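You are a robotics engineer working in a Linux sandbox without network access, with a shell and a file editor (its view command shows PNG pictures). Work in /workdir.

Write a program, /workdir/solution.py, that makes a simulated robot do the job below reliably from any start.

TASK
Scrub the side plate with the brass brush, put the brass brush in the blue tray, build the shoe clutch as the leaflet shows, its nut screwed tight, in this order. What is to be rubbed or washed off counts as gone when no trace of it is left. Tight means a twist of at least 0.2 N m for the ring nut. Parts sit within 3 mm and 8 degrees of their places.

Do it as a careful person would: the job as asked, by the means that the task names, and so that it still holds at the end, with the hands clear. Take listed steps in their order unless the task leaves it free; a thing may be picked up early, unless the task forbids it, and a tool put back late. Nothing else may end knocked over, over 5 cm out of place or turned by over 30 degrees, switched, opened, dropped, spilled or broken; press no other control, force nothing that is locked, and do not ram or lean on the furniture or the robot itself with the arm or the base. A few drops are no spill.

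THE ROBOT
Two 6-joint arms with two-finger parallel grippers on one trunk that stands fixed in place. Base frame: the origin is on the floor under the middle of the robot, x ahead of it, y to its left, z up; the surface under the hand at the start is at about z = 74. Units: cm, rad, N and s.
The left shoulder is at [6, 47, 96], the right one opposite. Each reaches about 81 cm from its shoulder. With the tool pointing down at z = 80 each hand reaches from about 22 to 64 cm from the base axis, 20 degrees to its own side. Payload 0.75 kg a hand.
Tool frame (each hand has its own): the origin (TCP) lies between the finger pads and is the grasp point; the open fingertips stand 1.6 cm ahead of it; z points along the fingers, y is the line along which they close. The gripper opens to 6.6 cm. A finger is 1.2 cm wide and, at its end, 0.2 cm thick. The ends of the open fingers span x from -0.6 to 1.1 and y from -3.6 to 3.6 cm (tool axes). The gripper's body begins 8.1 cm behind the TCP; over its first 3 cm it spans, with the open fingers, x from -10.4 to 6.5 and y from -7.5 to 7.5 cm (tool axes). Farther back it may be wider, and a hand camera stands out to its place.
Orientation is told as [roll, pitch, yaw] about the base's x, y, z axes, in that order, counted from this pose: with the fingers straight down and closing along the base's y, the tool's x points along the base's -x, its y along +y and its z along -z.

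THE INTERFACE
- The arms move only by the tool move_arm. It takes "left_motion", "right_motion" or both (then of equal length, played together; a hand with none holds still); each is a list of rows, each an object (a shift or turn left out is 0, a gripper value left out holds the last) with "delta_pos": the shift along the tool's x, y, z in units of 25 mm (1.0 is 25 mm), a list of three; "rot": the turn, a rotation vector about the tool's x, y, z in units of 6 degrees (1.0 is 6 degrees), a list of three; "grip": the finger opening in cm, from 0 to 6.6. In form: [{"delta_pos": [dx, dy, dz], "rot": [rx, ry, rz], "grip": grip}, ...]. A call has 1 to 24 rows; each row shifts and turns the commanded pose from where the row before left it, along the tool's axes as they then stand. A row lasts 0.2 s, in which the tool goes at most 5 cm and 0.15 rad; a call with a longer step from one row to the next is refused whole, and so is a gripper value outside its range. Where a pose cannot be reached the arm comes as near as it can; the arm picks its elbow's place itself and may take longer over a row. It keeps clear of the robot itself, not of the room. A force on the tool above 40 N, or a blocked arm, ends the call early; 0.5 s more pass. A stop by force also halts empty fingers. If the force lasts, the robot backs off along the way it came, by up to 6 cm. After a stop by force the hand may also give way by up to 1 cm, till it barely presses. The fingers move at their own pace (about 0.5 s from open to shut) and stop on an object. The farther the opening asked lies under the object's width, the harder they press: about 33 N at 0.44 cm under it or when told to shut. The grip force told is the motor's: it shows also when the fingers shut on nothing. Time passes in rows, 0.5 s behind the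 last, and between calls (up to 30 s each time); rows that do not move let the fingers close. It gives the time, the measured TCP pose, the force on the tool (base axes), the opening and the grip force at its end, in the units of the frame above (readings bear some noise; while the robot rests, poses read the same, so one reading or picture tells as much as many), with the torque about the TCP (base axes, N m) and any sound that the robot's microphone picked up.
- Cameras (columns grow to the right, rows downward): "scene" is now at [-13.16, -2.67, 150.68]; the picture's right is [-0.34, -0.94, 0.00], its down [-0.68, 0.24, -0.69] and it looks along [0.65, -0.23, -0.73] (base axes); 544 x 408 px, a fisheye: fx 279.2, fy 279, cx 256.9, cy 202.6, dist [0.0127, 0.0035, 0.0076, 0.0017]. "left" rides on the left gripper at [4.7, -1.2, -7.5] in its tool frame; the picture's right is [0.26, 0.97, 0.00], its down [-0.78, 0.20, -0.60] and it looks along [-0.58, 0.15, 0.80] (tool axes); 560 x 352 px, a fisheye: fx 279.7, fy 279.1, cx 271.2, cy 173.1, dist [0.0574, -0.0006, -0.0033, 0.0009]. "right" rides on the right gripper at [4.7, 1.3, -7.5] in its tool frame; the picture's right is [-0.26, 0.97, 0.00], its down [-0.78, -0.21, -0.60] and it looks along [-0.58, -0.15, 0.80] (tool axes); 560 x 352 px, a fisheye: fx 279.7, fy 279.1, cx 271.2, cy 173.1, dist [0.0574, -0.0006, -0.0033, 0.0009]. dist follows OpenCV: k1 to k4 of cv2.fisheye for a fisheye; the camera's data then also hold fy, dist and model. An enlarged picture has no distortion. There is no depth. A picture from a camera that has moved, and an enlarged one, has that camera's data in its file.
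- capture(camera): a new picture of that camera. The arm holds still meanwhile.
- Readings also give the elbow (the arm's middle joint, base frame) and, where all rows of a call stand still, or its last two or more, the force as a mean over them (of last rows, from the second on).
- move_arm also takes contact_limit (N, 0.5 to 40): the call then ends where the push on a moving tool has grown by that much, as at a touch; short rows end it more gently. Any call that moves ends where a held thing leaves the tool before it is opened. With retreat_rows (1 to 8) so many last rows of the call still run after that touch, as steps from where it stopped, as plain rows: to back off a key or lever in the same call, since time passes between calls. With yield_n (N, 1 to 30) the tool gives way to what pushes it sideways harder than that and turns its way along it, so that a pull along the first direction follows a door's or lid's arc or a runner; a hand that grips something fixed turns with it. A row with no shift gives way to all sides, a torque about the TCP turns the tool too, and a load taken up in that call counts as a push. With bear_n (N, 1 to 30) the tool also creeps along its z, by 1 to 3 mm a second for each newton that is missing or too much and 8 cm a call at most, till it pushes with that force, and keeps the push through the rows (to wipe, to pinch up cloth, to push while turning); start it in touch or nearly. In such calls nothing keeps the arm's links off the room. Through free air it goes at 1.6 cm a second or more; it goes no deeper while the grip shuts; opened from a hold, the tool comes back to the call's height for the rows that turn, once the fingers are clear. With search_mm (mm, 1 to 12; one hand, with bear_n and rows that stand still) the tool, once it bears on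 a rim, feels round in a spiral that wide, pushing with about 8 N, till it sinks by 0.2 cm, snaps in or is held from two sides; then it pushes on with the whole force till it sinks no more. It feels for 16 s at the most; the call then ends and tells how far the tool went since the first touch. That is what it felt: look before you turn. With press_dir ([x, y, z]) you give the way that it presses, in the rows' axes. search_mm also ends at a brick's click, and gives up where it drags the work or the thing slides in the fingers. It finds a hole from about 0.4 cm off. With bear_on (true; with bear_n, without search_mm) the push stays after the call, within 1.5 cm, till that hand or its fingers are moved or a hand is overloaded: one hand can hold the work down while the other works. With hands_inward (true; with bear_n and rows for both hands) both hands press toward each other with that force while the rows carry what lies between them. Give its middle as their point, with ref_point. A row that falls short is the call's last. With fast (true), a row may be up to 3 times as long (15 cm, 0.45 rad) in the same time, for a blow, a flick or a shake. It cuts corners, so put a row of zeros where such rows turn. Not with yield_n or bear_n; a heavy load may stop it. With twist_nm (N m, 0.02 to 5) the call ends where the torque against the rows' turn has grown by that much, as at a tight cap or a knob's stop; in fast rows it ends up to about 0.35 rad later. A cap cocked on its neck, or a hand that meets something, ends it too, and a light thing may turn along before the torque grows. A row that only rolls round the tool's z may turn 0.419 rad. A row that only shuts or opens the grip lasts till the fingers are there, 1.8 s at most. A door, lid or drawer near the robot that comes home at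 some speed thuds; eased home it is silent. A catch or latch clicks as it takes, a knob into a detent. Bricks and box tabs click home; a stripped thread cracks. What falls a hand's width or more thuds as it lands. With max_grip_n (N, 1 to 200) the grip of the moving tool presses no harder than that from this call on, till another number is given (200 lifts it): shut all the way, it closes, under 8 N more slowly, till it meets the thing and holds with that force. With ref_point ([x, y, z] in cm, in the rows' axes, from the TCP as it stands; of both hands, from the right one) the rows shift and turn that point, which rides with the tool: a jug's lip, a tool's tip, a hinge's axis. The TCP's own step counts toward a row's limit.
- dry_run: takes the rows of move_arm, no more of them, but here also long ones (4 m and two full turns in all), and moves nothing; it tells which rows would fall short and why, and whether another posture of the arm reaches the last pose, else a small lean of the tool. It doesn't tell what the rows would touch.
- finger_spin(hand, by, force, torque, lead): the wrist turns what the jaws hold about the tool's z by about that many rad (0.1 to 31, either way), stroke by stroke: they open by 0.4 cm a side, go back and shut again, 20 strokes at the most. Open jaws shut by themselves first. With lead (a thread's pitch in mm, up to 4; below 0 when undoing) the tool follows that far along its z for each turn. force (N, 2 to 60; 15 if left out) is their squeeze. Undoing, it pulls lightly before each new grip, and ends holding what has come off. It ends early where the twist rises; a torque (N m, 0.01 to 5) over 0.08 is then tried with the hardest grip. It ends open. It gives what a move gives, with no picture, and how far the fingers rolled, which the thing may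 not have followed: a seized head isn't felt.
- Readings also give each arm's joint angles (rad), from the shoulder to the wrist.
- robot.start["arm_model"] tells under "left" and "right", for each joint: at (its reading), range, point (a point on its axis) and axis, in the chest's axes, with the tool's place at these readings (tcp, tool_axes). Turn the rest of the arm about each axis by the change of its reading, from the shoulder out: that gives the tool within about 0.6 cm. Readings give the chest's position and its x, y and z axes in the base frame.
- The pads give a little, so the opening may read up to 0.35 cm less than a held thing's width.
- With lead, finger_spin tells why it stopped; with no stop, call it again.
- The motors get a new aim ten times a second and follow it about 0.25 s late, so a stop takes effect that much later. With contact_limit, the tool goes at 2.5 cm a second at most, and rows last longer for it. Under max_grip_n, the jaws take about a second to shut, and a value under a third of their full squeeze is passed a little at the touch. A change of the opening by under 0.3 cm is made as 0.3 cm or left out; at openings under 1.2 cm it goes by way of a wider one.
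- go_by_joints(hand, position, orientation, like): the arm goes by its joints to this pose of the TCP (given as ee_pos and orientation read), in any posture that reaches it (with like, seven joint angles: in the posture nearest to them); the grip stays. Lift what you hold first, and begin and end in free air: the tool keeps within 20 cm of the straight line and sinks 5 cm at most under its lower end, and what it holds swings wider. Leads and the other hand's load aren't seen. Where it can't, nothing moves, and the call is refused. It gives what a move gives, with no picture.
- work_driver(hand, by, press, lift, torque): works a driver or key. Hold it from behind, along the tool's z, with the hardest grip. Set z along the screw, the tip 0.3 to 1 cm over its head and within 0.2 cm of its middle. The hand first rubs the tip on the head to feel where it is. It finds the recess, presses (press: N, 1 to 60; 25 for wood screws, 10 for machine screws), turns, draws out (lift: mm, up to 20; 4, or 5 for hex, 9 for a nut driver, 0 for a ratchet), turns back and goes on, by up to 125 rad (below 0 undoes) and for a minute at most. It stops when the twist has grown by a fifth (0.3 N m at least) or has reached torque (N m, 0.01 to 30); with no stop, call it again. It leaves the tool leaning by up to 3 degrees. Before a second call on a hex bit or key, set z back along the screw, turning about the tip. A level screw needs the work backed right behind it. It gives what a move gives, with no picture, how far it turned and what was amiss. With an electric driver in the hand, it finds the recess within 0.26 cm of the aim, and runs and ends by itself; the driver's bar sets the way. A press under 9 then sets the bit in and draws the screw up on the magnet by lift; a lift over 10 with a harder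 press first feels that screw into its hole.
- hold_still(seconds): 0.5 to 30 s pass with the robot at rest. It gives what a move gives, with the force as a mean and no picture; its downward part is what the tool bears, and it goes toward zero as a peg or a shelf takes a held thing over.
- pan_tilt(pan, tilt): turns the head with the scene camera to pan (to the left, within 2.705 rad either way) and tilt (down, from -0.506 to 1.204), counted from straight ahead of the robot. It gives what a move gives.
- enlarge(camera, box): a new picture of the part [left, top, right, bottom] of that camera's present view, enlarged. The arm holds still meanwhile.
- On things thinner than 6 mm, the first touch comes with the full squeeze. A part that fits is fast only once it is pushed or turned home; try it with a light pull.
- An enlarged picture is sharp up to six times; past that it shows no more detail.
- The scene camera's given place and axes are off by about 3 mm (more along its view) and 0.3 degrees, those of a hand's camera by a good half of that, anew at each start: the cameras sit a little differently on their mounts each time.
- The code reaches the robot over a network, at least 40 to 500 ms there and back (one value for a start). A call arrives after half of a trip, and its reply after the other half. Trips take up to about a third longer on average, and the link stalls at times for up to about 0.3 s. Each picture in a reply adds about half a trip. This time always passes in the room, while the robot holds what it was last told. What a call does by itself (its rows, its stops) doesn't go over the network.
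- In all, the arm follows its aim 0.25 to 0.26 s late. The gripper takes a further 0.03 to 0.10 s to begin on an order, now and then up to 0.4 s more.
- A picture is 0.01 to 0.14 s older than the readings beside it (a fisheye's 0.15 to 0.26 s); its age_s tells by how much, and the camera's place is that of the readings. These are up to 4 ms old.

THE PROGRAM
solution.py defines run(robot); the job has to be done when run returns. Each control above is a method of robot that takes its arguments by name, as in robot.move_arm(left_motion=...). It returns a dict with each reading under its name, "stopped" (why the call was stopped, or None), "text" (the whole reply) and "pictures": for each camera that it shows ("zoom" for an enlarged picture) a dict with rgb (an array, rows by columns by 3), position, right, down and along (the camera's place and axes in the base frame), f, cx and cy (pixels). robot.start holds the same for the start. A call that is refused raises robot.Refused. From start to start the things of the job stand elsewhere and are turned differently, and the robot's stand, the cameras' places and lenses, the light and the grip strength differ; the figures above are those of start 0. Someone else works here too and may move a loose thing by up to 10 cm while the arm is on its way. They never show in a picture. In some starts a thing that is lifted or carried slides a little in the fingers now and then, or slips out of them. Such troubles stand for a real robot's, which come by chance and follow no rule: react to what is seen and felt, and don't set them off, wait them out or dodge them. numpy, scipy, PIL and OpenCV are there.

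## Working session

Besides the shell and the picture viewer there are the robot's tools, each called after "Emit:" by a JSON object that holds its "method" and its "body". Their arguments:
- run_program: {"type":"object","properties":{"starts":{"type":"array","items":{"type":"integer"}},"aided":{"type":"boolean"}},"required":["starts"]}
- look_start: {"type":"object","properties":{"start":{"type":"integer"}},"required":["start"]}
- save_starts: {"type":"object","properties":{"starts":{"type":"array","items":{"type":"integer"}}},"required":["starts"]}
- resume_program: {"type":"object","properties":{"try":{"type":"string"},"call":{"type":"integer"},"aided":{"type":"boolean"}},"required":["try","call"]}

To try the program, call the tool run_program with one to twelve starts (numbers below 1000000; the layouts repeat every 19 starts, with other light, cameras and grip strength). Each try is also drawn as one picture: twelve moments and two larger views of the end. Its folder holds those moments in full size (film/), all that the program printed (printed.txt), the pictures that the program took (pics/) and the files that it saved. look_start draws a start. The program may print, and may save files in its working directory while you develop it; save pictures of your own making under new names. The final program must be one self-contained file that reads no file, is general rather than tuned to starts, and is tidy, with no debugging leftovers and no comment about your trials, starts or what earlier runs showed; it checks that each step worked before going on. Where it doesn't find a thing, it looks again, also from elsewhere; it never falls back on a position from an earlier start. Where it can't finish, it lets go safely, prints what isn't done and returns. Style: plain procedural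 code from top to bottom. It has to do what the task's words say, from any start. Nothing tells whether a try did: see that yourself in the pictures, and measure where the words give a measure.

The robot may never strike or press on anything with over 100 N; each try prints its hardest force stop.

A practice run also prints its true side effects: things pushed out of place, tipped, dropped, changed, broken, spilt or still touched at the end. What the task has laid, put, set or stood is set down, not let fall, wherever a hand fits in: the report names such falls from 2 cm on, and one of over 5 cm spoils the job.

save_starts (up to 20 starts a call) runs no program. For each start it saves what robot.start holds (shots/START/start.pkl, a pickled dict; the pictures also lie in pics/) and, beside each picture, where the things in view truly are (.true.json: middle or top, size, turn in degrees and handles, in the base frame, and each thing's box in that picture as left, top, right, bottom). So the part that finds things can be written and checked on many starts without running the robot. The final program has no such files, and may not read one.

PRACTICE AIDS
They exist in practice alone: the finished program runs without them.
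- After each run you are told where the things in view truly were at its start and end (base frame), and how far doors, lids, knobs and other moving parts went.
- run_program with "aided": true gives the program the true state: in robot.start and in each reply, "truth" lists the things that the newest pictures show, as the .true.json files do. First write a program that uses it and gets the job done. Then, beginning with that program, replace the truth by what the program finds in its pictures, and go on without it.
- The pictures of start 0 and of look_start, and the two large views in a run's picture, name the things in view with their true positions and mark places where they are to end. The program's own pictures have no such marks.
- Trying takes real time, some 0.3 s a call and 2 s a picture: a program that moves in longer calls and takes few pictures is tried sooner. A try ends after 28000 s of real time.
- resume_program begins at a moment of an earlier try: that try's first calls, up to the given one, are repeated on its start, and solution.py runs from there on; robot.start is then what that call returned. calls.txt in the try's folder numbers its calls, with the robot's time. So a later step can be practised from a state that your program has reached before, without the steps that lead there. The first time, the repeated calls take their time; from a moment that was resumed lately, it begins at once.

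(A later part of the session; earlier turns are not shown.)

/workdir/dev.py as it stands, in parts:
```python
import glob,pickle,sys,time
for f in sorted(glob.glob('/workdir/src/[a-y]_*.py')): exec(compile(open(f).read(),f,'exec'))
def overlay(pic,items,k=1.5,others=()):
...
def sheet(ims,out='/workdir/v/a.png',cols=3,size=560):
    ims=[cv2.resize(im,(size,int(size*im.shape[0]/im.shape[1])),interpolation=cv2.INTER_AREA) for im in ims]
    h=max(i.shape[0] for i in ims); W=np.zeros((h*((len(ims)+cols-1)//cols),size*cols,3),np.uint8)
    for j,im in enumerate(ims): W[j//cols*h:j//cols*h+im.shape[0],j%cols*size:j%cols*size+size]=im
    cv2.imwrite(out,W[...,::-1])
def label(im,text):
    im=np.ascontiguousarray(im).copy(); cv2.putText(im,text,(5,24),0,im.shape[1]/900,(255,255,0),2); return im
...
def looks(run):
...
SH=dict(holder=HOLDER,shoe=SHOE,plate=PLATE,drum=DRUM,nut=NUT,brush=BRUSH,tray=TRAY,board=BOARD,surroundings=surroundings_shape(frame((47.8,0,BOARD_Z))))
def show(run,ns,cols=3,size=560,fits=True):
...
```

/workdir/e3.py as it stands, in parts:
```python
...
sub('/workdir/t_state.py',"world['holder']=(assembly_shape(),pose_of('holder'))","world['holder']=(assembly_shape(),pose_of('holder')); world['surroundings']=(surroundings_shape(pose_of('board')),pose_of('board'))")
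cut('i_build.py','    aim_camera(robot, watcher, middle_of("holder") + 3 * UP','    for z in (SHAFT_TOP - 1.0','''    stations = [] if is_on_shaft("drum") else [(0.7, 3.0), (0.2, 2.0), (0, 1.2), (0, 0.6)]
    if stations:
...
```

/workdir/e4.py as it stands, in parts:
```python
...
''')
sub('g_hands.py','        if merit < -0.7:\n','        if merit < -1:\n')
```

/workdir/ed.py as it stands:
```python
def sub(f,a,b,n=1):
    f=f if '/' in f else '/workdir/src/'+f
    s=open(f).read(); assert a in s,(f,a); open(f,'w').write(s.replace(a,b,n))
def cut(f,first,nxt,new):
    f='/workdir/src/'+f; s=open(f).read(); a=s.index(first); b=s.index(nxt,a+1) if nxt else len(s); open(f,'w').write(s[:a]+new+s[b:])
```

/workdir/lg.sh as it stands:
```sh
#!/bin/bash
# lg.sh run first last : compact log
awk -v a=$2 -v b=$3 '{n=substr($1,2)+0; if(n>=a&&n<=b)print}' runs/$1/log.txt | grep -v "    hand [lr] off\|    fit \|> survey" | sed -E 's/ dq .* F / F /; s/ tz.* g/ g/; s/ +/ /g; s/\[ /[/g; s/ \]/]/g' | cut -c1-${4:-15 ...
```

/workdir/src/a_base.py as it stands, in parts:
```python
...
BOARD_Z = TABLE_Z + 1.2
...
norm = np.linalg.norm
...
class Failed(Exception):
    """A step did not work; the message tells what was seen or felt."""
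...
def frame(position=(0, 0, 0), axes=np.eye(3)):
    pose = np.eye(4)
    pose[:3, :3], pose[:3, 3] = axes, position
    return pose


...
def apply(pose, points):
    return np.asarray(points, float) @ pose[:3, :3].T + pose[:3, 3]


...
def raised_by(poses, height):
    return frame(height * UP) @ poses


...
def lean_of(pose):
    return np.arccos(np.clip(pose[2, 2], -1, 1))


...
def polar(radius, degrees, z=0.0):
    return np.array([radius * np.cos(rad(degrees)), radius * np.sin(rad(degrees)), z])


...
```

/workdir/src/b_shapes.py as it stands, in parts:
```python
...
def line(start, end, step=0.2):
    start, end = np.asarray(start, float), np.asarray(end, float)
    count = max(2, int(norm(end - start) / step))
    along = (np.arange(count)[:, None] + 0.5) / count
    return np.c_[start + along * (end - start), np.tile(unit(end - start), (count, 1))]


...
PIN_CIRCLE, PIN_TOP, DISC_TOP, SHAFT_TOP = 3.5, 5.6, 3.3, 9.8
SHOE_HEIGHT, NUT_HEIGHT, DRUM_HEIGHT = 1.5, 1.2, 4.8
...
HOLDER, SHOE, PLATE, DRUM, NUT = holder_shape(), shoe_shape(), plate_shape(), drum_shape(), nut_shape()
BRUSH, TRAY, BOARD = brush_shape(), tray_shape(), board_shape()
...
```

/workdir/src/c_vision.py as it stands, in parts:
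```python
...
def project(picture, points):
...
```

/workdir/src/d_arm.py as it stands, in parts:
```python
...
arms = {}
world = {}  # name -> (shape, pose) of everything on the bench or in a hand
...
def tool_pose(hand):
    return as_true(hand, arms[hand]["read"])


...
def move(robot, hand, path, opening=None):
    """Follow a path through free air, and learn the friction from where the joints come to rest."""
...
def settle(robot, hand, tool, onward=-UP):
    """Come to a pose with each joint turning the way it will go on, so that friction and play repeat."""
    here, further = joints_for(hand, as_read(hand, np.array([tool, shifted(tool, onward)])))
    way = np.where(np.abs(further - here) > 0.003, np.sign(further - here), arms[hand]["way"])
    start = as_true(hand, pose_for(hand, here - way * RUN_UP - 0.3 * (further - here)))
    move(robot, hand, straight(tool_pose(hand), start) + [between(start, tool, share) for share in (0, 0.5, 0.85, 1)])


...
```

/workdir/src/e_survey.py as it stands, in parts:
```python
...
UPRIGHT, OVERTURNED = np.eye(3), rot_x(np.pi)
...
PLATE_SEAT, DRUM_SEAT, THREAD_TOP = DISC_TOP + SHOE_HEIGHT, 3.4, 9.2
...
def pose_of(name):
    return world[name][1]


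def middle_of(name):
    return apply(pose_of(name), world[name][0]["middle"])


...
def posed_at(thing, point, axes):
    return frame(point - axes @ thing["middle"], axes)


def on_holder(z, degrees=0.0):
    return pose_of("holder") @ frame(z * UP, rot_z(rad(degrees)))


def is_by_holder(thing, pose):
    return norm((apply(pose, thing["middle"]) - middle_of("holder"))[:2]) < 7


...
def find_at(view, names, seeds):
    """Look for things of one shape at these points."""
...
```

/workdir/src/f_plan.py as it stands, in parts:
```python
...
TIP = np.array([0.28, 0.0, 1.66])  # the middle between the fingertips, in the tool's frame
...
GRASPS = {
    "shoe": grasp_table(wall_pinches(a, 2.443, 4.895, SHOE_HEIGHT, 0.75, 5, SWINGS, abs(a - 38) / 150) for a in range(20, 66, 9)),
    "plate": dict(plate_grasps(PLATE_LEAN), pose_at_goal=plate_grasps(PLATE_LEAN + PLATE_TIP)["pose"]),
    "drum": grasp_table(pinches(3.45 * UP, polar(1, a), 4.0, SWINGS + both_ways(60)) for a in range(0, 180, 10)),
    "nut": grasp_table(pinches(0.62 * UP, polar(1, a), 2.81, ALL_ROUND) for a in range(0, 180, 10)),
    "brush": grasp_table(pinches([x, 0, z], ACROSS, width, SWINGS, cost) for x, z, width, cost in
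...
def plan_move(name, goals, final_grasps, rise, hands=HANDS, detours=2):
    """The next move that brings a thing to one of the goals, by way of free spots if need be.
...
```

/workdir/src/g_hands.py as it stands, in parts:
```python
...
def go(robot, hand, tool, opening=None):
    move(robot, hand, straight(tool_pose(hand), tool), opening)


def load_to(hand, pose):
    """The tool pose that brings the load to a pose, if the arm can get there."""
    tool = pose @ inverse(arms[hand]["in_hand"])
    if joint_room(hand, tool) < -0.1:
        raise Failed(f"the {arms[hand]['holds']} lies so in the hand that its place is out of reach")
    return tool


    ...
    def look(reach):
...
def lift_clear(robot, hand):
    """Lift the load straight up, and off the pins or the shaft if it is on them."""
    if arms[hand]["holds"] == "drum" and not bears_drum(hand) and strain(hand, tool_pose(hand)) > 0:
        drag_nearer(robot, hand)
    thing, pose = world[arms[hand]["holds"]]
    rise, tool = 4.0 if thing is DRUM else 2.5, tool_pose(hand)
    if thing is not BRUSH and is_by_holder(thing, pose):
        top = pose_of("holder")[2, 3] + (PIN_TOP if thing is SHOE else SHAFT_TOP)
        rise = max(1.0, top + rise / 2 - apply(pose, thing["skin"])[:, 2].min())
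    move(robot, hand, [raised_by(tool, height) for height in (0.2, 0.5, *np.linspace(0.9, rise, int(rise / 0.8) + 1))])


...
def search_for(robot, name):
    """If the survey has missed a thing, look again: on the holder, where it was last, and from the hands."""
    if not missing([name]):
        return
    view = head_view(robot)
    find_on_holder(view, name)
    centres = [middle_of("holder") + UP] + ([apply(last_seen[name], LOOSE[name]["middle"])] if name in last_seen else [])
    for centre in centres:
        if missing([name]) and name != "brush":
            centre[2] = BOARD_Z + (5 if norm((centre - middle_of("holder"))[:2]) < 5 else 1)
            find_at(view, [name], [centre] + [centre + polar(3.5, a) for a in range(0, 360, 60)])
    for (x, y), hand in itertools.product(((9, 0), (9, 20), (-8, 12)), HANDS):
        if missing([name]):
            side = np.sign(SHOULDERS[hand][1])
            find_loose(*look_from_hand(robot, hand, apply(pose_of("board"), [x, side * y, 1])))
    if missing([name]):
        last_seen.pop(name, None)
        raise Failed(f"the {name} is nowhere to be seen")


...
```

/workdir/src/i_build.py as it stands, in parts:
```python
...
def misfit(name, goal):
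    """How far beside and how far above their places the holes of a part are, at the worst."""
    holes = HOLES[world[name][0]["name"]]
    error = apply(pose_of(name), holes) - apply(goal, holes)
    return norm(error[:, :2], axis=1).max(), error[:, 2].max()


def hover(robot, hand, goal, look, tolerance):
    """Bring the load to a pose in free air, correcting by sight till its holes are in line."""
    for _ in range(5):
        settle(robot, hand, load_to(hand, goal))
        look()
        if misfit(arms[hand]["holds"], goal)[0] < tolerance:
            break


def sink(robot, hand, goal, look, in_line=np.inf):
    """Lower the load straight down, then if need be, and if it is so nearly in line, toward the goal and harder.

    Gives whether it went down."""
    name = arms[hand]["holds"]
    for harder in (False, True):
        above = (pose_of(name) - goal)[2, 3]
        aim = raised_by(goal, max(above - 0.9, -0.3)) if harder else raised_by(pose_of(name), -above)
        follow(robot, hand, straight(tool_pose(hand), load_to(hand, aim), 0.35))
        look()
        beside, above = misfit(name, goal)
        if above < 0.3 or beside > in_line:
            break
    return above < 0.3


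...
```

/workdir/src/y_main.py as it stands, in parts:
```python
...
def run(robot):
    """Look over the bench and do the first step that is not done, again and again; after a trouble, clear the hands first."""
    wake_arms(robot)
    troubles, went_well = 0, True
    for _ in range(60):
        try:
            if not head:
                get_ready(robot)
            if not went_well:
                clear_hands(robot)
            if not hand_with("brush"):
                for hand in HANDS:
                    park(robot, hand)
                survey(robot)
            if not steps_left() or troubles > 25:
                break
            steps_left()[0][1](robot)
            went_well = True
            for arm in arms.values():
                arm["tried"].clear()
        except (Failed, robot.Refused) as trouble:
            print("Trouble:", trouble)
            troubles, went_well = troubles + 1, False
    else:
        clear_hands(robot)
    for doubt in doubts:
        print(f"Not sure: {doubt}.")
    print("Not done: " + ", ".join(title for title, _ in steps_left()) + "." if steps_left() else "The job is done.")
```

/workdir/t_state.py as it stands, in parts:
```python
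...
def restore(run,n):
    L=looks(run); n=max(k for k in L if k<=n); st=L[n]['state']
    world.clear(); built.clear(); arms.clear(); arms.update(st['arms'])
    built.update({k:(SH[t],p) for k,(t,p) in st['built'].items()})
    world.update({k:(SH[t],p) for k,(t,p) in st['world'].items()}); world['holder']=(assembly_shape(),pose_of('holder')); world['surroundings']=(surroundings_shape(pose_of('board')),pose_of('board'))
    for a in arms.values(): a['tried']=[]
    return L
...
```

```bash
cd /workdir; ./lg.sh 019_start128 358 376 200 | grep -v "! move" | head -30; ./lg.sh 017_start79 318 332 200 | grep -v "! move" | head -30; cat src/h_scrub.py
```

```text
[358 559] move l 3 to [52.16 1.61 81.26] by [0. -0. -0.82] err [-0.01 0. 0.02] F [2. -1. 4.] w2.94 e0.60 s9 g22.8 
[359 559] misfit z5.65 [-0.11 0.08 0.39] [-0.12 0.05 0.38] [-0.1 0.06 0.39] r [-0.2 -0.1 0.2]
[360 561] move l 2 to [52.13 1.6 80.96] by [0.12 -0.06 -0.68] err [-0.01 -0.02 0.57] F [-13. 13. 8.] w2.94 e0.57 s9 g22.7 
[361 561] misfit z5.65 [-0.06 -0.01 0.27] [-0.04 0.03 0.3] [-0.08 0.03 0.25] r [0.5 0. -0.4]
[362 563] move l 1 to [52.09 1.62 82.07] by [0. 0. 0.5] err [0.05 -0.01 -0.02] F [17. -22. -6.] w2.94 e0.55 s9 g22.6 
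[363 565] move l 6 to [52.17 1.6 82.17] by [0.03 -0.01 0.12] err [-0.42 -0.5 0.96] F [-5. 2. 12.] w2.92 e0.56 s9 g22.6 
[364 565] misfit z6.55 [-0.28 -0.58 0.6] [-0.26 -0.56 0.58] [-0.29 -0.56 0.58] r [0. -0.3 -0.2]
[365 568] move l 5 to [52.18 1.61 82.17] by [0.27 0.57 -0.59] err [0.02 0.04 -0.8] F [-3. 1. 5.] w2.94 e0.59 s9 g23.1 
[366 568] misfit z6.55 [0.03 0.05 -0.84] [0.01 0.02 -0.82] [0.04 0.03 -0.81] r [-0.1 0.3 0.3]
[366 568] sink left 0.2
[367 569] move l 1 to [52.2 1.63 81.26] by [0. -0. -0.08] err [-0.02 -0.02 -0.01] F [-5. 4. 6.] w2.94 e0.59 s9 g22.8 
[368 569] misfit z5.65 [0.07 0.03 -0.01] [0.06 0.02 0.01] [0.08 0.02 0.03] r [-0.1 0.3 0.1]
[368 569] let_go left 0.7
[370 573] move l 3 to [50.59 2.12 84.51] by [-1.66 0.26 3.57] err [0.5 0.63 0.24] F [15. -19. -5.] w3.64 e0.69 s7 g0.0 
[370 573] check_seat left plate
[371 573] misfit z4.80 [0.03 -0.01 -0.03] [0.05 0.02 -0.06] [0.02 0.02 -0.01] r [-0.5 -0.1 -0.3]
[371 573] OK fit_next_part
[372 577] move l 14 to [28. 44. 98.] by [-23.09 41.25 13.25] err [-0.46 0.22 0.19] F [8. -1. 1.] w3.64 e2.05 s-30 g0.1 
[372 577] survey
[318 463] move l 30 to [47.98 4.87 86.17] by [17.76 18.17 7.36] err [-0.04 -0.08 -0.05] F [1. -2. 4.] w2.56 e1.00 s4 g33.0 
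[320 465] move l 3 to [51.38 6.06 84.45] by [2.92 2.38 -2.61] err [0.1 -0. 0.06] F [1. -2. 3.] w2.56 e1.03 s5 g33.0 
[321 465] slip_over left 5.6 0.7 0.07
[322 468] move l 5 to [51.39 6.06 83.55] by [-0.07 0.03 -0.94] err [-0.08 -0.39 0.62] F [-3. 0. 8.] w2.56 e1.04 s5 g32.9 
[323 468] misfit z6.00 [-0.04 -0.39 0.6] [-0.03 -0.45 0.64] r [-0. -0.6 -0.9]
[324 470] move l 5 to [51.39 6.06 83.55] by [0.07 0.41 -0.62] err [0.01 -0.21 0.48] F [-1. -3. 10.] w2.56 e1.04 s5 g33.0 
[325 470] misfit z6.00 [0.02 -0.19 0.49] [0.02 -0.21 0.54] r [-0. -0.7 -0.3]
[326 472] move l 5 to [51.39 6.06 83.55] by [0.01 0.2 -0.51] err [0.1 -0.13 0.38] F [-4. 1. 14.] w2.56 e1.04 s5 g32.8 
[327 472] misfit z6.00 [0.1 -0.15 0.37] [0.11 -0.17 0.38] r [-0.3 -0.1 -0.3]
[328 474] move l 5 to [51.38 6.06 83.55] by [-0.1 0.14 -0.38] err [0.06 0.04 0.21] F [-4. 2. 16.] w2.56 e1.04 s5 g32.9 
[329 474] misfit z6.00 [0.06 0.09 0.22] [0.07 0.08 0.24] r [0.3 -0.3 -0.]
[330 477] move l 5 to [51.39 6.06 83.55] by [-0.05 -0.07 -0.23] err [0.07 0.05 0.22] F [-7. 5. 18.] w2.56 e1.03 s5 g33.4 
[331 477] misfit z6.00 [0.06 0.07 0.22] [0.06 0.08 0.23] r [0.2 -0. 0.1]
[331 477] sink left
[332 478] move l 4 to [51.45 6.13 82.44] by [0. 0. -1.34] err [0.29 -0.16 1.33] F [-13. 13. 27.] w2.56 e1.03 s5 g32.8 
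# ---------------------------------------------------------------- scrubbing

SECTORS = np.arange(30, 390, 60)
scrubbing = dict(owed=np.full(len(SECTORS), 2), radii=[4.0, 3.9, 3.5, 4.2, 3.7, 4.0, 3.4], rust_tint=None)
done, doubts = set(), []


def brush_on_plate(azimuth, yaw, rise, side=0.0):
    """The bristles on the plate's ring at an azimuth; with the same yaw, the handle lies across the centre."""
    axes = rot_z(rad(yaw))
    point = pose_of("plate")[:3, 3] + polar(scrubbing["radii"][0], azimuth, 0.2 + rise) + polar(side, azimuth + 90)
    return frame(point - axes @ BRISTLES, axes)


def plate_face(robot):
    """Points of the plate's face as the head sees them, with their tint (red against blue) and brightness in %."""
    picture = zoom(robot, "scene", head["lens"], middle_of("plate"), 7)
    pose, quality = fit(picture, PLATE, spun(PLATE, pose_of("plate")), 1.5, (), (0.5, 0.5, 0.1, 0.02, 0.02, 0.1))
    if quality < CLEAR_ENOUGH["plate"] or lean_of(pose) > rad(5):
        raise Failed("the plate does not lie as it did")
    world["plate"] = (PLATE, pose)
    grid = np.array(list(itertools.product(np.arange(-4.6, 4.7, 0.1), np.arange(-4.6, 4.7, 0.1), [0.2])))
    from_holes = norm(grid[:, None, :2] - np.array(HOLES["plate"])[:, :2], axis=2).min(1)
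    points = apply(pose, grid[(np.abs(norm(grid, axis=1) - 3.35) < 1.15) & (from_holes > 0.8)])
    logs = 100 * np.log(cv2.GaussianBlur(picture["rgb"].astype(np.float32), (0, 0), 2.5) + 1)
    colours = sample(logs, project(picture, points)[None])[0]
    return points - pose[:3, 3], colours[:, 0] - colours[:, 2], colours.mean(1)


def rusty_sectors(robot):
    """Which sectors of the plate show rust: browner than bare steel, or darker than their surroundings."""
    points, tint, brightness = plate_face(robot)
    x, y = points[:, :2].T
    terms, keep = np.c_[np.ones(len(x)), x, y, x * x, x * y, y * y], np.ones(len(x), bool)
    for _ in range(4):
        shade = brightness - terms @ np.linalg.lstsq(terms[keep], brightness[keep], rcond=None)[0]
        keep = shade > -2
    rusty = (tint > min(scrubbing["rust_tint"] - 15, np.percentile(tint, 10) + 3)) | (shade < -4)
    off = np.abs(wrap(np.degrees(np.arctan2(y, x))[rusty] - SECTORS[:, None], 360))
    return (off < 36).sum(1) >= 15


def scrub_sector(robot, hand, azimuth, yaw):
    """Feel for the plate with the bristles and rub to and fro along its ring."""
    def tool(rise, side=0.0):
        return brush_on_plate(azimuth, yaw, rise, side) @ inverse(arms[hand]["in_hand"])

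    move(robot, hand, by_joints(hand, tool_pose(hand), tool(1.2)))
    look_at(robot, hand, "plate", 0.8)
    touch = feel_down(robot, hand, tool(0))
    check_load(hand)
    rubbed = follow(robot, hand, [tool(touch - 0.4, side) for side in 2.4 * np.sin(np.pi / 3 * np.arange(1, 25))])
    check_load(hand)
    go(robot, hand, raised_by(tool_pose(hand), 1.5))
    return rubbed


def scrub_plate(robot):
    """Scrub sector by sector, round after round, till each has had a further pass after it looked clean."""
    for name in ("plate", "brush"):
        search_for(robot, name)
    if lean_of(pose_of("plate")) > rad(5):
        return put_down(robot, *fetch(robot, "plate", free_spots("plate"), FLAT_PLATE_GRASPS, 3.0))
    if scrubbing["rust_tint"] is None:
        scrubbing["rust_tint"] = np.median(plate_face(robot)[1])
    goals = [brush_on_plate(a, a, 0.5) for a in range(0, 360, 30)]
    hand, _ = fetch(robot, "brush", goals, SCRUBBING_GRASP, 3.0, [min(HANDS, key=lambda h: norm(SHOULDERS[h] - middle_of("plate")))])
    owed, radii = scrubbing["owed"], scrubbing["radii"]

    def tool(azimuth, yaw, rise):
        return brush_on_plate(azimuth, yaw, rise) @ inverse(arms[hand]["in_hand"])

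    neutral = min(range(0, 360, 3), key=lambda a: abs(joints_for(hand, as_read(hand, tool(a, a, 0)))[5]))
    angles = wrap(SECTORS - neutral, 360)
    while owed.any() and len(radii) > 1:
        for count, k in enumerate([k for k in np.argsort(angles) if owed[k]]):
            azimuth, yaw = neutral + angles[k], neutral + np.clip(angles[k], -158, 158)
            if not count:
                travel(robot, hand, tool(azimuth, yaw, 3.0))
                look_at(robot, hand, "plate", 2.5)
            owed[k] -= scrub_sector(robot, hand, azimuth, yaw)
        travel(robot, hand, shifted(tool(neutral, neutral, 5.0), [-4, 16 * np.sign(SHOULDERS[hand][1]), 0]))
        owed[rusty_sectors(robot)] = 2
        radii.pop(0)
    if owed.any():
        doubts.append("the side plate may still show a trace of rust")
    done.add("scrubbing")


def brush_is_in_tray():
    """Whether the brush was laid in the tray and has not been seen elsewhere since."""
    if "brush laid" not in done or "brush" not in world:
        return "brush laid" in done
    x, y, z = apply(inverse(pose_of("tray")) @ pose_of("brush"), [(-8.5, 0, 1.7), (8.5, 0, 1.7)]).T
    return not hand_with("brush") and np.abs(x).max() < 10.05 and np.abs(y).max() < 3.3 and z.max() < 3.6


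def stow_brush(robot):
    """Lay the brush in the tray; if it has come to lie on one end of the rim before, more toward the other end.

    The fingers hide the tray's ends from the hand camera, so it tells nothing along the tray."""
    search_for(robot, "brush")
    along = pose_of("tray")[:3, 0]
    overhang = np.clip((middle_of("brush") - middle_of("tray")) @ along, -0.6, 0.6) * ("brush laid" in done)
    goals = [pose_of("tray") @ frame((-overhang, 0, 0.45), rot_z(rad(a)) @ rot_y(rad(-3))) for a in (0, 180)]
    hand = hand_with("brush")
    if hand:
        goal = max(goals, key=lambda goal: joint_room(hand, goal @ inverse(arms[hand]["in_hand"])))
    else:
        hand, goal = fetch(robot, "brush", goals, GRASPS["brush"], 4.0)
    travel(robot, hand, load_to(hand, raised_by(goal, 4)))
    before = middle_of("brush")
    look_at(robot, hand, "tray", 2.0)
    correct_hand(hand, shifted(tool_pose(hand), (before - middle_of("brush")) @ along * along))
    put_down(robot, hand, goal)
    done.add("brush laid")
```

```bash
cd /workdir; python3 - <<'EOF'
from ed import *
sub('g_hands.py','''    """Lift the load straight up, and off the pins or the shaft if it is on them."""''','''    """Lift the load straight up; by the holder, till it and the fingertips are off the pins or the shaft."""''')
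sub('g_hands.py','''    if thing is not BRUSH and is_by_holder(thing, pose):
        top = pose_of("holder")[2, 3] + (PIN_TOP if thing is SHOE else SHAFT_TOP)
        rise = max(1.0, top + rise / 2 - apply(pose, thing["skin"])[:, 2].min())
    move(robot, hand, [raised_by(tool, height) for height in (0.2, 0.5, *np.linspace(0.9, rise, int(rise / 0.8) + 1))])
''','''    by_holder = thing is not BRUSH and is_by_holder(thing, pose)
    if by_holder:
        top = pose_of("holder")[2, 3] + (PIN_TOP if thing is SHOE else SHAFT_TOP)
        rise = max(1.0, top + rise / 2 - min(apply(pose, thing["skin"])[:, 2].min(), apply(tool, TIP)[2] - 0.6))
    move(robot, hand, [raised_by(tool, height) for height in (0.2, 0.5, *np.linspace(0.9, rise, int(rise / 0.8) + 1))])
    for _ in range(2):
        if by_holder and (tool_pose(hand) - tool)[2, 3] < rise - 0.6:
            go(robot, hand, raised_by(tool, rise))
''')
cut('i_build.py','def hover(','def sink(','''def hover(robot, hand, goal, look, tolerance):
    """Bring the load to a pose in free air, correcting by sight till its holes are in line."""
    name, held_up = arms[hand]["holds"], 0
    for _ in range(5):
        tool = load_to(hand, goal)
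        settle(robot, hand, tool)
        held_up = held_up + 1 if (tool_pose(hand) - tool)[2, 3] > 0.45 else 0
        if held_up > 1:
            raise Failed(f"the {name} or the hand rests on something above the holder")
        look()
        if misfit(name, goal)[0] < tolerance:
            break


''')
EOF
grep -n "^\[52[89] \|^\[53[2-9] " runs/019_start120/log.txt | grep "survey" | cut -c1-600; python3 - <<'EOF'
import sys; sys.path.insert(0,'/workdir')
from dev import *
L=looks('019_start120')
for n in (526,527,528,529):
    if n in L: print(n,[(t['name'],t.get('centre'),t.get('tilt')) for t in L[n]['truth'] if 'nut' in t['name'] or 'drum' in t['name']], [(f[0],apply(f[1],SH[f[0]]['middle']).round(1),round(f[2],2)) for f in L[n]['fits']])
show('019_start120',[527,529],cols=2,size=600)
EOF
```

```text
1083:[528 812]    -> survey {'board': ([52.7, -6.9, 75.2], 0), 'holder': ([52.5, -6.9, 79.2], 0), 'tray': ([53.3, 15.5, 76.1], 0), 'brush': ([54.0, 15.2, 77.1], 6)} cpu3.1
1095:[529 812] survey
1099:[532 812]    -> survey {'board': ([52.7, -6.9, 75.2], 0), 'holder': ([52.5, -6.9, 79.2], 0), 'tray': ([53.3, 15.5, 76.1], 0), 'brush': ([54.0, 15.2, 77.0], 6)} cpu1.1
1111:[533 812] survey
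1115:[536 812]    -> survey {'board': ([52.7, -6.9, 75.2], 0), 'holder': ([52.5, -6.9, 79.2], 0), 'tray': ([53.3, 15.5, 76.1], 0), 'brush': ([54.0, 15.2, 77.0], 6)} cpu1.0
1127:[537 812] survey
526 [('clutch drum', [52.6, -7.0, 81.0], 0), ('ring nut', [54.0, -3.4, 81.9], 180)] []
527 [('clutch drum', [52.6, -7.0, 81.0], 0), ('ring nut', [54.0, -3.4, 81.9], 180)] [('holder', array([52.3, -6.9, 79.4]), 0.72), ('holder', array([56.4, -7.4, 77.4]), 0.22), ('nut', array([52.3, -6.8, 83.7]), 0.43), ('nut', array([52.1, -6.8, 86.9]), 0.19)]
528 [('clutch drum', [52.6, -7.0, 81.0], 0), ('ring nut', [54.0, -3.4, 81.9], 180)] [('tray', array([53.4, 15.5, 76.1]), np.float64(0.79)), ('tray', array([56.5, 15.7, 74.6]), np.float64(0.53)), ('brush', array([57.8, 15.1, 76.2]), np.float64(0.31)), ('brush', array([54. , 15.2, 77. ]), np.float64(0.66))]
529 [('clutch drum', [52.6, -7.0, 81.0], 0), ('ring nut', [54.0, -3.4, 81.9], 180)] [('nut', array([52.3, -6.8, 83.7]), 0.41), ('nut', array([52.5, -6.9, 80.2]), 0.0), ('nut', array([52.5, -6.9, 80.2]), 0.0), ('nut', array([52.5, -6.9, 80.2]), 0.0), ('nut', array([52.5, -6.9, 80.2]), 0.0), ('nut', array([56. , -6.9, 80.2]), 0.0), ('nut', array([56. , -6.9, 80.2]), 0.0), ('nut', array([56. , -6.9, 80.2]), 0.0), ('nut', array([56. , -6.9, 80.2]), 0.0), ('nut', array([54.2, -3.9, 80.2]), 0.0), ('nut', array([54.2, -3.9, 80.2]), 0.0), ('nut', array([54.9, -3.3, 80.8]), 0.48), ('nut', array([54.9, -3.4, 80.7]), 0.5), ('nut', array([50.7, -3.9, 80.2]), 0.0), ('nut', array([50.7, -3.9, 80.2]), 0.0), ('nut', array([52.3, -5. , 81.4]), 0.51), ('nut', array([52.3, -5. , 81.4]), 0.51), ('nut', array([49. , -6.9, 80.2]), 0.0), ('nut', array([49. , -6.9, 80.2]), 0.0), ('nut', array([50.5, -7.6, 81.3]), 0.54), ('nut', array([50.6, -7.6, 81.4]), 0.53), ('nut',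 array([50.7, -9.9, 80.2]), 0.0), ('nut', array([50.7, -9.9, 80.2]), 0.0), ('nut', array([51.3, -7.8, 80.7]), 0.67), ('nut', array([51.3, -7.9, 80.7]), 0.0), ('nut', array([54.2, -9.9, 80.2]), 0.0), ('nut', array([54.2, -9.9, 80.2]), 0.0), ('nut', array([ 54.6, -11. ,  80.5]), 0.54), ('nut', array([54.2, -9.6, 80.2]), 0.58)]
```

View /workdir/v/a.png

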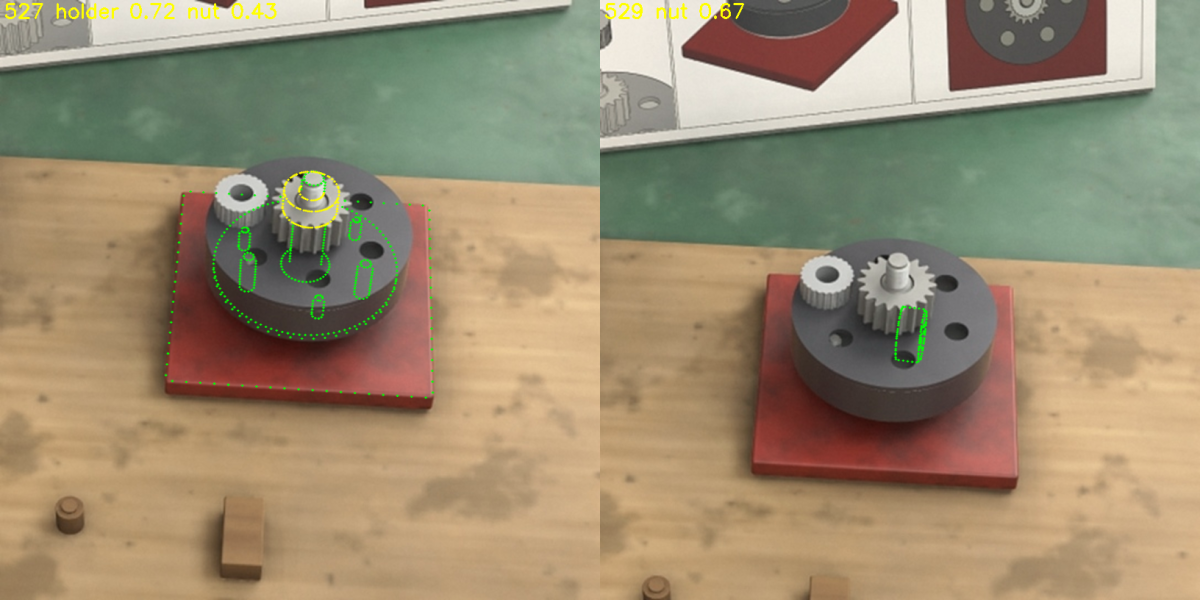

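```bash
cd /workdir; python3 - <<'EOF'
from ed import *
sub('g_hands.py','''            centre[2] = BOARD_Z + (5 if norm((centre - middle_of("holder"))[:2]) < 5 else 1)
''','''            centre[2] = BOARD_Z + (1 if norm((centre - middle_of("holder"))[:2]) > 5 else 6.7 if "drum" in built else 5)
''')
EOF
cat > t_top.py <<'EOF'
from t_state import *
L=restore('019_start120',529); world.pop('nut',None)
pic=L[529]['pic']; view=(lambda p,r: pic),[pic]
c=middle_of('holder').copy(); c[2]=BOARD_Z+6.7
find_at(view,['nut'],[c]+[c+polar(3.5,a) for a in range(0,360,60)])
print(middle_of('nut'),np.degrees(lean_of(pose_of('nut'))))
goals=[on_holder(THREAD_TOP+NUT_HEIGHT/2,a)@posed_at(NUT,O,UPRIGHT) for a in range(0,360,10)]
for a in range(0,360,45):
    world['nut']=(NUT,frame(pose_of('holder')[:3,3]+polar(3.6,a,6.09)))
    m,h,g,p,isg=plan_move('nut',goals,GRASPS['nut'],2.5); print(a,round(m,2),h,isg, np.degrees(np.arccos(-(pose_of('nut')@g['pose'])[2,2])).round())
EOF
python3 t_top.py
```

```text
[53.81 -3.32 81.92] 1.5208252462466747
0 1.32 right True 47.0
45 1.28 right True 33.0
90 1.21 right True 47.0
135 1.09 right True 40.0
180 1.38 right True 33.0
225 1.38 right True 33.0
270 1.38 right True 33.0
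315 0.97 right True 60.0
```

```bash
cd /workdir; cat t_resurvey.py; cat t_nut2.py
```

```text
"""replay the recorded surveys of runs with the present code; report what differs from the truth"""
from dev import *
import dev,os
KEY=dict(plate='side plate',tray='blue tray',shoe='clutch shoe',brush='brass brush')
def setstate(s):
    world.clear(); built.clear()
    for n,(t,p) in s['world'].items(): world[n]=(SH[t],p)
    for n,(t,p) in s['built'].items(): built[n]=(SH[t],p)
    if 'holder' in world: world['holder']=(assembly_shape(),pose_of('holder'))
    for h in HANDS: arms[h]=dict(s['arms'][h])
ims=[]
for run in sys.argv[1:]:
    L=looks(run); ns=list(L); last_seen.clear(); seen=set()
    for j,n in enumerate(ns):
        r=L[n]
        if r['camera']!='scene' or r['pic']['f']>700: 
            if r['camera']!='scene':
                for nm,(t,p) in r['state']['world'].items():
                    if nm in LOOSE: last_seen[nm]=p
            continue
        pics=[r['pic']]
        for m in ns[j+1:]:
            if L[m]['camera']!='scene' or L[m]['pic']['f']<=700: break
            pics.append(L[m]['pic'])
        setstate(r['state']); head['lens']=None
        def z(robot,camera,lens,point,radius):
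            if radius>40: return pics[0]
            return min(pics,key=lambda p:np.abs(project(p,point)-272).max() if p is not pics[0] else 272-radius*p['f']/100*.8)
        dev.zoom=z
        try: survey(None)
        except Failed as e: print(run[4:],n,'FAILED',e); continue
        out=[]
        for nm,(th,pose) in world.items():
            if nm not in LOOSE: continue
            last_seen[nm]=pose
            cen=apply(pose,dict(shoe=(2.4,1.8,.75),drum=(0,0,2.4),brush=(0,0,1.6)).get(th['name'],th['middle']))
            c=[t for t in r['truth'] if KEY.get(th['name'],th['name']) in t['name'] and 'centre' in t and 'goal' not in t['name'] and 'board' not in t['name']]
            if not c: out.append(nm+' ?'); continue
            t=min(c,key=lambda t:norm(cen-t['centre'])); d=cen-t['centre']; dt=np.degrees(lean_of(pose))-t['tilt']
            if norm(d[:2])>1.5 or abs(d[2])>.6 or abs(dt)>6: out.append(f"{nm} d{d.round(1)} t{dt:.0f}")
        msg=f"missing {missing(LOOSE)} {out}"
        if (out or missing(LOOSE)) and msg[:30] not in seen: print(run[4:],n,list(built)[-1:],msg,flush=True); seen.add(msg[:30])
import re,glob,numpy as np,sys
for f in sorted(glob.glob('runs/01[4-9]_*/log.txt')+glob.glob('runs/02*/log.txt')):
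    if len(sys.argv)>1 and not any(a in f for a in sys.argv[1:]): continue
    L=open(f).read().split('\n')
    idx=[i for i,l in enumerate(L) if '===== screw_nut' in l]
    if not idx: continue
    out=[];bs='';first=last=None;z=None
    for l in L[idx[0]:]:
        m=re.search(r"-> best_stroke (\w+ p\d+f?)",l)
        if m: bs+=' '+m[1]
        m=re.search(r"NUT z([\d.]+) \[\('ring nut', \[(.*?)\], ([-\d.]+), \d+\)(?:, \('drive.*?\], ([-\d.]+))?",l)
        if m:
            z=float(m[1]); p=np.array(eval(m[2])); first=p if first is None else first; last=p
        m=re.search(r"err \[(.*?)\].* w([\d.]+) .* tz([-\d.]+) g([\d.]+)( STOP)?",l)
        if m and float(m[4])>15 and z and z<8.4:
            e=[float(x) for x in m[1].split()]
            out.append(f"{e[2]:.1f}/{float(m[2]):.2f}/{float(m[3]):.2f}"+("S" if m[5] else ""))
    if first is not None: print(f[5:-8],bs,'moved',(last-first)[:2].round(1),' '.join(out[:14]))
```

```bash
cd /workdir; sed -i "s#glob.glob('/workdir/src/\[a-y\]_\*.py')#glob.glob('/workdir/'+__import__('os').environ.get('SRC','src')+'/[a-y]_*.py')#" dev.py; head -3 dev.py; R="$(cd runs; ls -d 019_* 017_start90 018_start107 018_start103 014_start52| grep -v 'start120\|start128')"; (SRC=src_bak13 timeout 560 python3 t_resurvey.py $R > v/old.txt 2>&1 & timeout 560 python3 t_resurvey.py $R > v/new.txt 2>&1; wait); wc -l v/old.txt v/new.txt; diff v/old.txt v/new.txt; echo; cat v/new.txt
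```

```text
import glob,pickle,sys,time
for f in sorted(glob.glob('/workdir/'+__import__('os').environ.get('SRC','src')+'/[a-y]_*.py')): exec(compile(open(f).read(),f,'exec'))
def overlay(pic,items,k=1.5,others=()):
  6 v/old.txt
  5 v/new.txt
 11 total
1c1
< start52 401 ['drum'] missing [] ['brush d[0.4 0.4 0.1] t11']
---
> start52 147 [] missing [] ['brush d[0.4 0.3 0.2] t11']
3,6c3,5
< start52 497 ['nut'] missing [] ['brush d[0.4 0.3 0.1] t7']
< start103 137 [] missing [] ['brush d[ 1.7  0.3 -0.9] t5']
< start103 184 [] missing [] ['brush d[0.9 0.2 0.3] t11']
< start103 264 [] missing [] ['brush d[ 1.1  0.3 -0.9] t5']
---
> start52 468 ['drum'] missing [] ['brush d[0.3 0.3 0.2] t11']
> start103 157 [] missing [] ['brush d[0.9 0.2 0.2] t10']
> start103 184 [] missing [] ['brush d[ 1.8  0.4 -0.9] t5']

start52 147 [] missing [] ['brush d[0.4 0.3 0.2] t11']
start52 445 ['drum'] missing [] ['nut d[ 0.3  0.1 -0. ] t-179']
start52 468 ['drum'] missing [] ['brush d[0.3 0.3 0.2] t11']
start103 157 [] missing [] ['brush d[0.9 0.2 0.2] t10']
start103 184 [] missing [] ['brush d[ 1.8  0.4 -0.9] t5']
```

```bash
cd /workdir; for r in runs/018_* runs/019_*; do echo "$(basename $r) [$(wc -l < $r/calls.txt)]: $(grep -v "nowhere" $r/printed.txt | sed 's/Trouble: //' | cut -c1-70 | uniq | head -9 | tr '\n' ';')"; done; cat t_r1.py
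```

```text
018_start101 [658]: the brush lies so in the hand that its place is out of reach;the shoe 1 is not where it was seen;the plate lies 1.0 cm beside and 0.8 cm above its seat;the plate lies 1.9 cm beside and 0.3 cm above its seat;the fingers do not get around the plate;the plate lies 1.1 cm beside and 0.1 cm above its seat;The job is done.;
018_start103 [1248]: the brush has slipped out of the left hand;the brush is not where it was seen;no hand can take the brush where it is to go;the shoe 3 is not where it was seen;the drum has slipped out of the right hand;The job is done.;
018_start104 [798]: the fingers do not get around the shoe 3;the plate lies 0.9 cm beside and 0.9 cm above its seat;the plate lies 1.1 cm beside and 0.5 cm above its seat;the plate lies 1.2 cm beside and 1.4 cm above its seat;the plate lies 0.6 cm beside and 1.7 cm above its seat;the plate lies 0.6 cm beside and 1.5 cm above its seat;the plate lies 1.9 cm beside and 0.6 cm above its seat;the plate lies 1.1 cm beside and 1.1 cm above its seat;the plate lies 1.7 cm beside and 0.8 cm above its seat;
018_start105 [698]: the shoe 3 does not go on;the shoe 1 does not go on;The job is done.;
018_start107 [579]: the plate has slipped out of the left hand;The job is done.;
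018_start108 [663]: the shoe 3 is not where it was seen;the plate lies 0.8 cm beside and 0.8 cm above its seat;the plate lies 1.2 cm beside and -0.6 cm above its seat;The job is done.;
018_start110 [658]: the drum stands too far out for the right arm to raise it;The job is done.;
018_start111 [593]: The job is done.;
018_start112 [587]: The job is done.;
018_start95 [585]: The job is done.;
018_start98 [628]: the plate lies 0.9 cm beside and 0.0 cm above its seat;the fingers do not get around the plate;The job is done.;
018_start99 [568]: the shoe 3 is not where it was seen;the shoe 1 has slipped out of the right hand;the shoe 1 is not where it was seen;the right arm did not get through: out of reach;Not done: fitting the parts, screwing the nut tight.;
019_start113 [655]: The job is done.;
019_start115 [591]: the shoe 2 does not go on its second pin;the shoe 1 is not where it was seen;The job is done.;
019_start116 [605]: the shoe 3 is not where it was seen;the plate has slipped out of the left hand;The job is done.;
019_start118 [600]: the shoe 2 has slipped out of the right hand;the drum has slipped out of the right hand;The job is done.;
019_start119 [574]: Not sure: the nut is down on the drum, but the twist was not felt to g;The job is done.;
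019_start120 [659]: the shoe 1 has slipped out of the right hand;the plate has slipped out of the right hand;the right arm did not get through: stopped in row 6 (right hand): the ;no hand can take the nut where it is to go;the nut is not where it was seen;no hand can take the nut where it is to go;Not done: fitting the parts, screwing the nut tight.;
019_start121 [652]: Not sure: the nut is down on the drum, but the twist was not felt to g;The job is done.;
019_start123 [741]: no hand can take the brush where it is to go;the fingers shut to 0.0 cm on the shoe 2;the nut has slipped out of the right hand;the nut is not where it was seen;the nut lies 0.2 cm beside and -1.1 cm above its seat;no hand can take the nut where it is to go;the right arm did not get through: out of reach;The job is done.;
019_start125 [673]: the nut does not go on;The job is done.;
019_start128 [1001]: the shoe 1 has slipped out of the right hand;the shoe 2 has slipped out of the right hand;the nut has slipped out of the left hand;Not done: fitting the parts, screwing the nut tight.;
019_start129 [601]: the shoe 2 is not where it was seen;The job is done.;
019_start131 [610]: The job is done.;
from dev import *
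ims=[]
for run,ns in eval(sys.argv[1]):
    L=looks(run)
    for n in ns:
        r=L[n]; p=r['pic']; c=project(p,r['state']['world']['plate'][1][:3,3]).astype(int); h=int(5.6*p['f']/norm(r['state']['world']['plate'][1][:3,3]-p['position']))
        im=p['rgb'][max(c[1]-h,0):c[1]+h,max(c[0]-h,0):c[0]+h]; ims.append(label(cv2.resize(im,(500,500),interpolation=cv2.INTER_CUBIC),f"{run[-2:]} {n}"))
sheet(ims,cols=4,size=400)
```

```bash
cd /workdir; cat > t_rust.py <<'EOF'
from dev import *
import re
ims=[]
for f in sorted(glob.glob(f'runs/{sys.argv[1]}_*/log.txt')):
    run=f.split('/')[1]; ns=[int(m) for m in re.findall(r'\[(\d+) \d+\]\s+-> rusty_sectors',open(f).read())]
    if not ns: print(run,'no rust look'); continue
    L=looks(run); n=ns[-1]; r=L[n]; p=r['pic']; c=project(p,r['state']['world']['plate'][1][:3,3]).astype(int); h=int(5.6*p['f']/norm(r['state']['world']['plate'][1][:3,3]-p['position']))
    im=p['rgb'][max(c[1]-h,0):c[1]+h,max(c[0]-h,0):c[0]+h]; ims.append(label(cv2.resize(im,(500,500),interpolation=cv2.INTER_CUBIC),f"{run[9:]} rounds {len(ns)}"))
sheet(ims,cols=4,size=380)
EOF
python3 t_rust.py 019; ./lg.sh 019_start123 130 175 200 | grep -v "! move" | head -40
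```

```text
[130 195] move l 3 to [34.43 10.1 79.4] by [0.03 -0.02 -1.54] err [0.05 -0.07 0.49] F [1. 0. 10.] w1.23 e1.29 s-5 g27.0 
[132 201] move l 24 to [34.43 10.1 79.48] by [-0.05 0.07 -0.4] err [0.29 -0.04 0.41] F [-6. 8. 7.] w1.23 e1.29 s-5 g26.6 
[133 202] move l 1 to [34.72 10.06 81.39] by [0. 0. 1.5] err [-0.07 -0.19 0.18] F [6. -6. -6.] w1.23 e1.28 s-5 g27.1 
[133 202] -> scrub_sector True cpu0.3
[133 202] scrub_sector left 210.0 210.0
[134 205] move l 9 to [34.38 6.3 81.05] by [-0.27 -3.57 -0.53] err [-0.19 0.29 -0.19] F [-7. 10. 2.] w1.23 e1.18 s-3 g26.9 
[136 207] move l 3 to [34.46 6.37 79.47] by [0.44 0.01 -1.41] err [0.18 -0.28 0.48] F [-0. 0. 8.] w1.23 e1.18 s-2 g27.1 
[138 213] move l 24 to [34.46 6.37 79.55] by [-0.18 0.28 -0.4] err [0.15 0.01 0.39] F [-8. 10. 5.] w1.23 e1.19 s-2 g26.9 
[139 214] move l 1 to [34.61 6.38 81.44] by [0. 0. 1.5] err [0.09 -0.1 0.04] F [0. -1. -8.] w1.23 e1.18 s-2 g26.6 
[139 214] -> scrub_sector True cpu0.4
[139 214] scrub_sector left 270.0 270.0
[140 216] move l 9 to [37.62 4.46 81.12] by [2.92 -1.82 -0.36] err [-0.03 -0.05 0.09] F [-9. 11. 1.] w1.23 e1.04 s1 g27.2 
[142 218] move l 3 to [37.65 4.46 79.46] by [0.08 0.35 -1.7] err [0.07 -0.31 0.41] F [4. -5. 10.] w1.25 e1.08 s1 g26.9 
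[144 225] move l 24 to [37.65 4.46 79.46] by [-0.07 0.31 -0.4] err [-0.04 0.04 0.35] F [-7. 12. 6.] w1.23 e1.10 s0 g27.1 
[145 226] move l 2 to [37.61 4.49 81.31] by [0. 0. 1.5] err [0.01 0.02 -0.16] F [3. -4. -8.] w1.23 e1.09 s0 g26.7 
[145 226] -> scrub_sector True cpu0.4
[145 226] scrub_sector left 330.0 330.0
[146 228] move l 9 to [40.87 6.27 81.11] by [3.25 1.75 -0.05] err [-0.09 -0.01 0.06] F [-7. 10. 2.] w1.23 e1.05 s1 g27.4 
[148 231] move l 3 to [40.87 6.24 79.47] by [-0.73 0.32 -1.58] err [0.32 -0.21 0.31] F [1. -1. 8.] w1.23 e1.10 s1 g26.5 
[150 237] move l 24 to [40.87 6.24 79.38] by [-0.32 0.21 -0.4] err [-0.16 -0.46 0.38] F [10. -14. -1.] w1.23 e1.11 s1 g26.9 
[151 238] move l 1 to [40.71 5.78 81.26] by [0. 0. 1.5] err [0.31 0.25 -0.01] F [3. -4. -8.] w1.23 e1.11 s1 g26.8 
[151 238] -> scrub_sector True cpu0.8
[151 238] scrub_sector left 390.0 390.0
[152 241] move l 9 to [40.94 9.95 81.12] by [-0.08 3.92 -0.13] err [-0.1 -0.07 0.08] F [10. -11. -7.] w1.23 e1.19 s-1 g26.5 
[154 243] move l 4 to [40.99 9.99 79.45] by [-0.97 -1.2 -1.66] err [0.28 -0.09 0.21] F [-8. 10. 5.] w1.23 e1.17 s-1 g27.1 
[155 244] move l 2 to [40.99 9.99 79.05] by [-0.28 0.09 -0.61] err [0.3 -0.1 0.59] F [3. -6. 11.] w1.23 e1.17 s-1 g27.0 
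[157 251] move l 24 to [40.99 9.99 79.24] by [-0.3 0.1 -0.4] err [0.04 -0.18 0.4] F [4. -6. -2.] w1.23 e1.18 s-1 g26.8 
[158 252] move l 2 to [41.03 9.81 81.14] by [0. 0. 1.5] err [0.16 0.11 -0.1] F [1. -2. -8.] w1.23 e1.18 s-1 g27.1 
[158 252] -> scrub_sector True cpu0.7
[158 252] scrub_sector left 450.0 450.0
[159 255] move l 9 to [37.75 11.93 81.1] by [-3.44 2.01 0.06] err [-0.01 0.01 0.14] F [10. -13. -7.] w1.23 e1.28 s-4 g27.5 
[161 257] move l 4 to [37.76 11.88 79.49] by [0.28 -0.28 -1.98] err [0.14 -0.31 0.34] F [-3. 4. 5.] w1.23 e1.26 s-4 g27.2 
[163 263] move l 24 to [37.76 11.88 79.43] by [-0.14 0.31 -0.4] err [0.16 -0.38 0.38] F [9. -10. -3.] w1.23 e1.26 s-4 g27.6 
[164 264] move l 2 to [37.92 11.49 81.31] by [0. 0. 1.5] err [-0.14 -0.17 -0.03] F [1. -1. -8.] w1.23 e1.25 s-4 g26.9 
[164 264] -> scrub_sector True cpu0.3
[165 269] move l 20 to [35.98 21.21 84.94] by [-1.8 9.89 3.66] err [0.02 0.02 0.2] F [8. -8. -4.] w1.23 e1.78 s-14 g26.9 
[165 269] rusty_sectors
[166 269] -> rusty_sectors [0 0 0 0 0 0] cpu0.1
[166 269] OK scrub_plate
[166 269] ===== stow_brush
```

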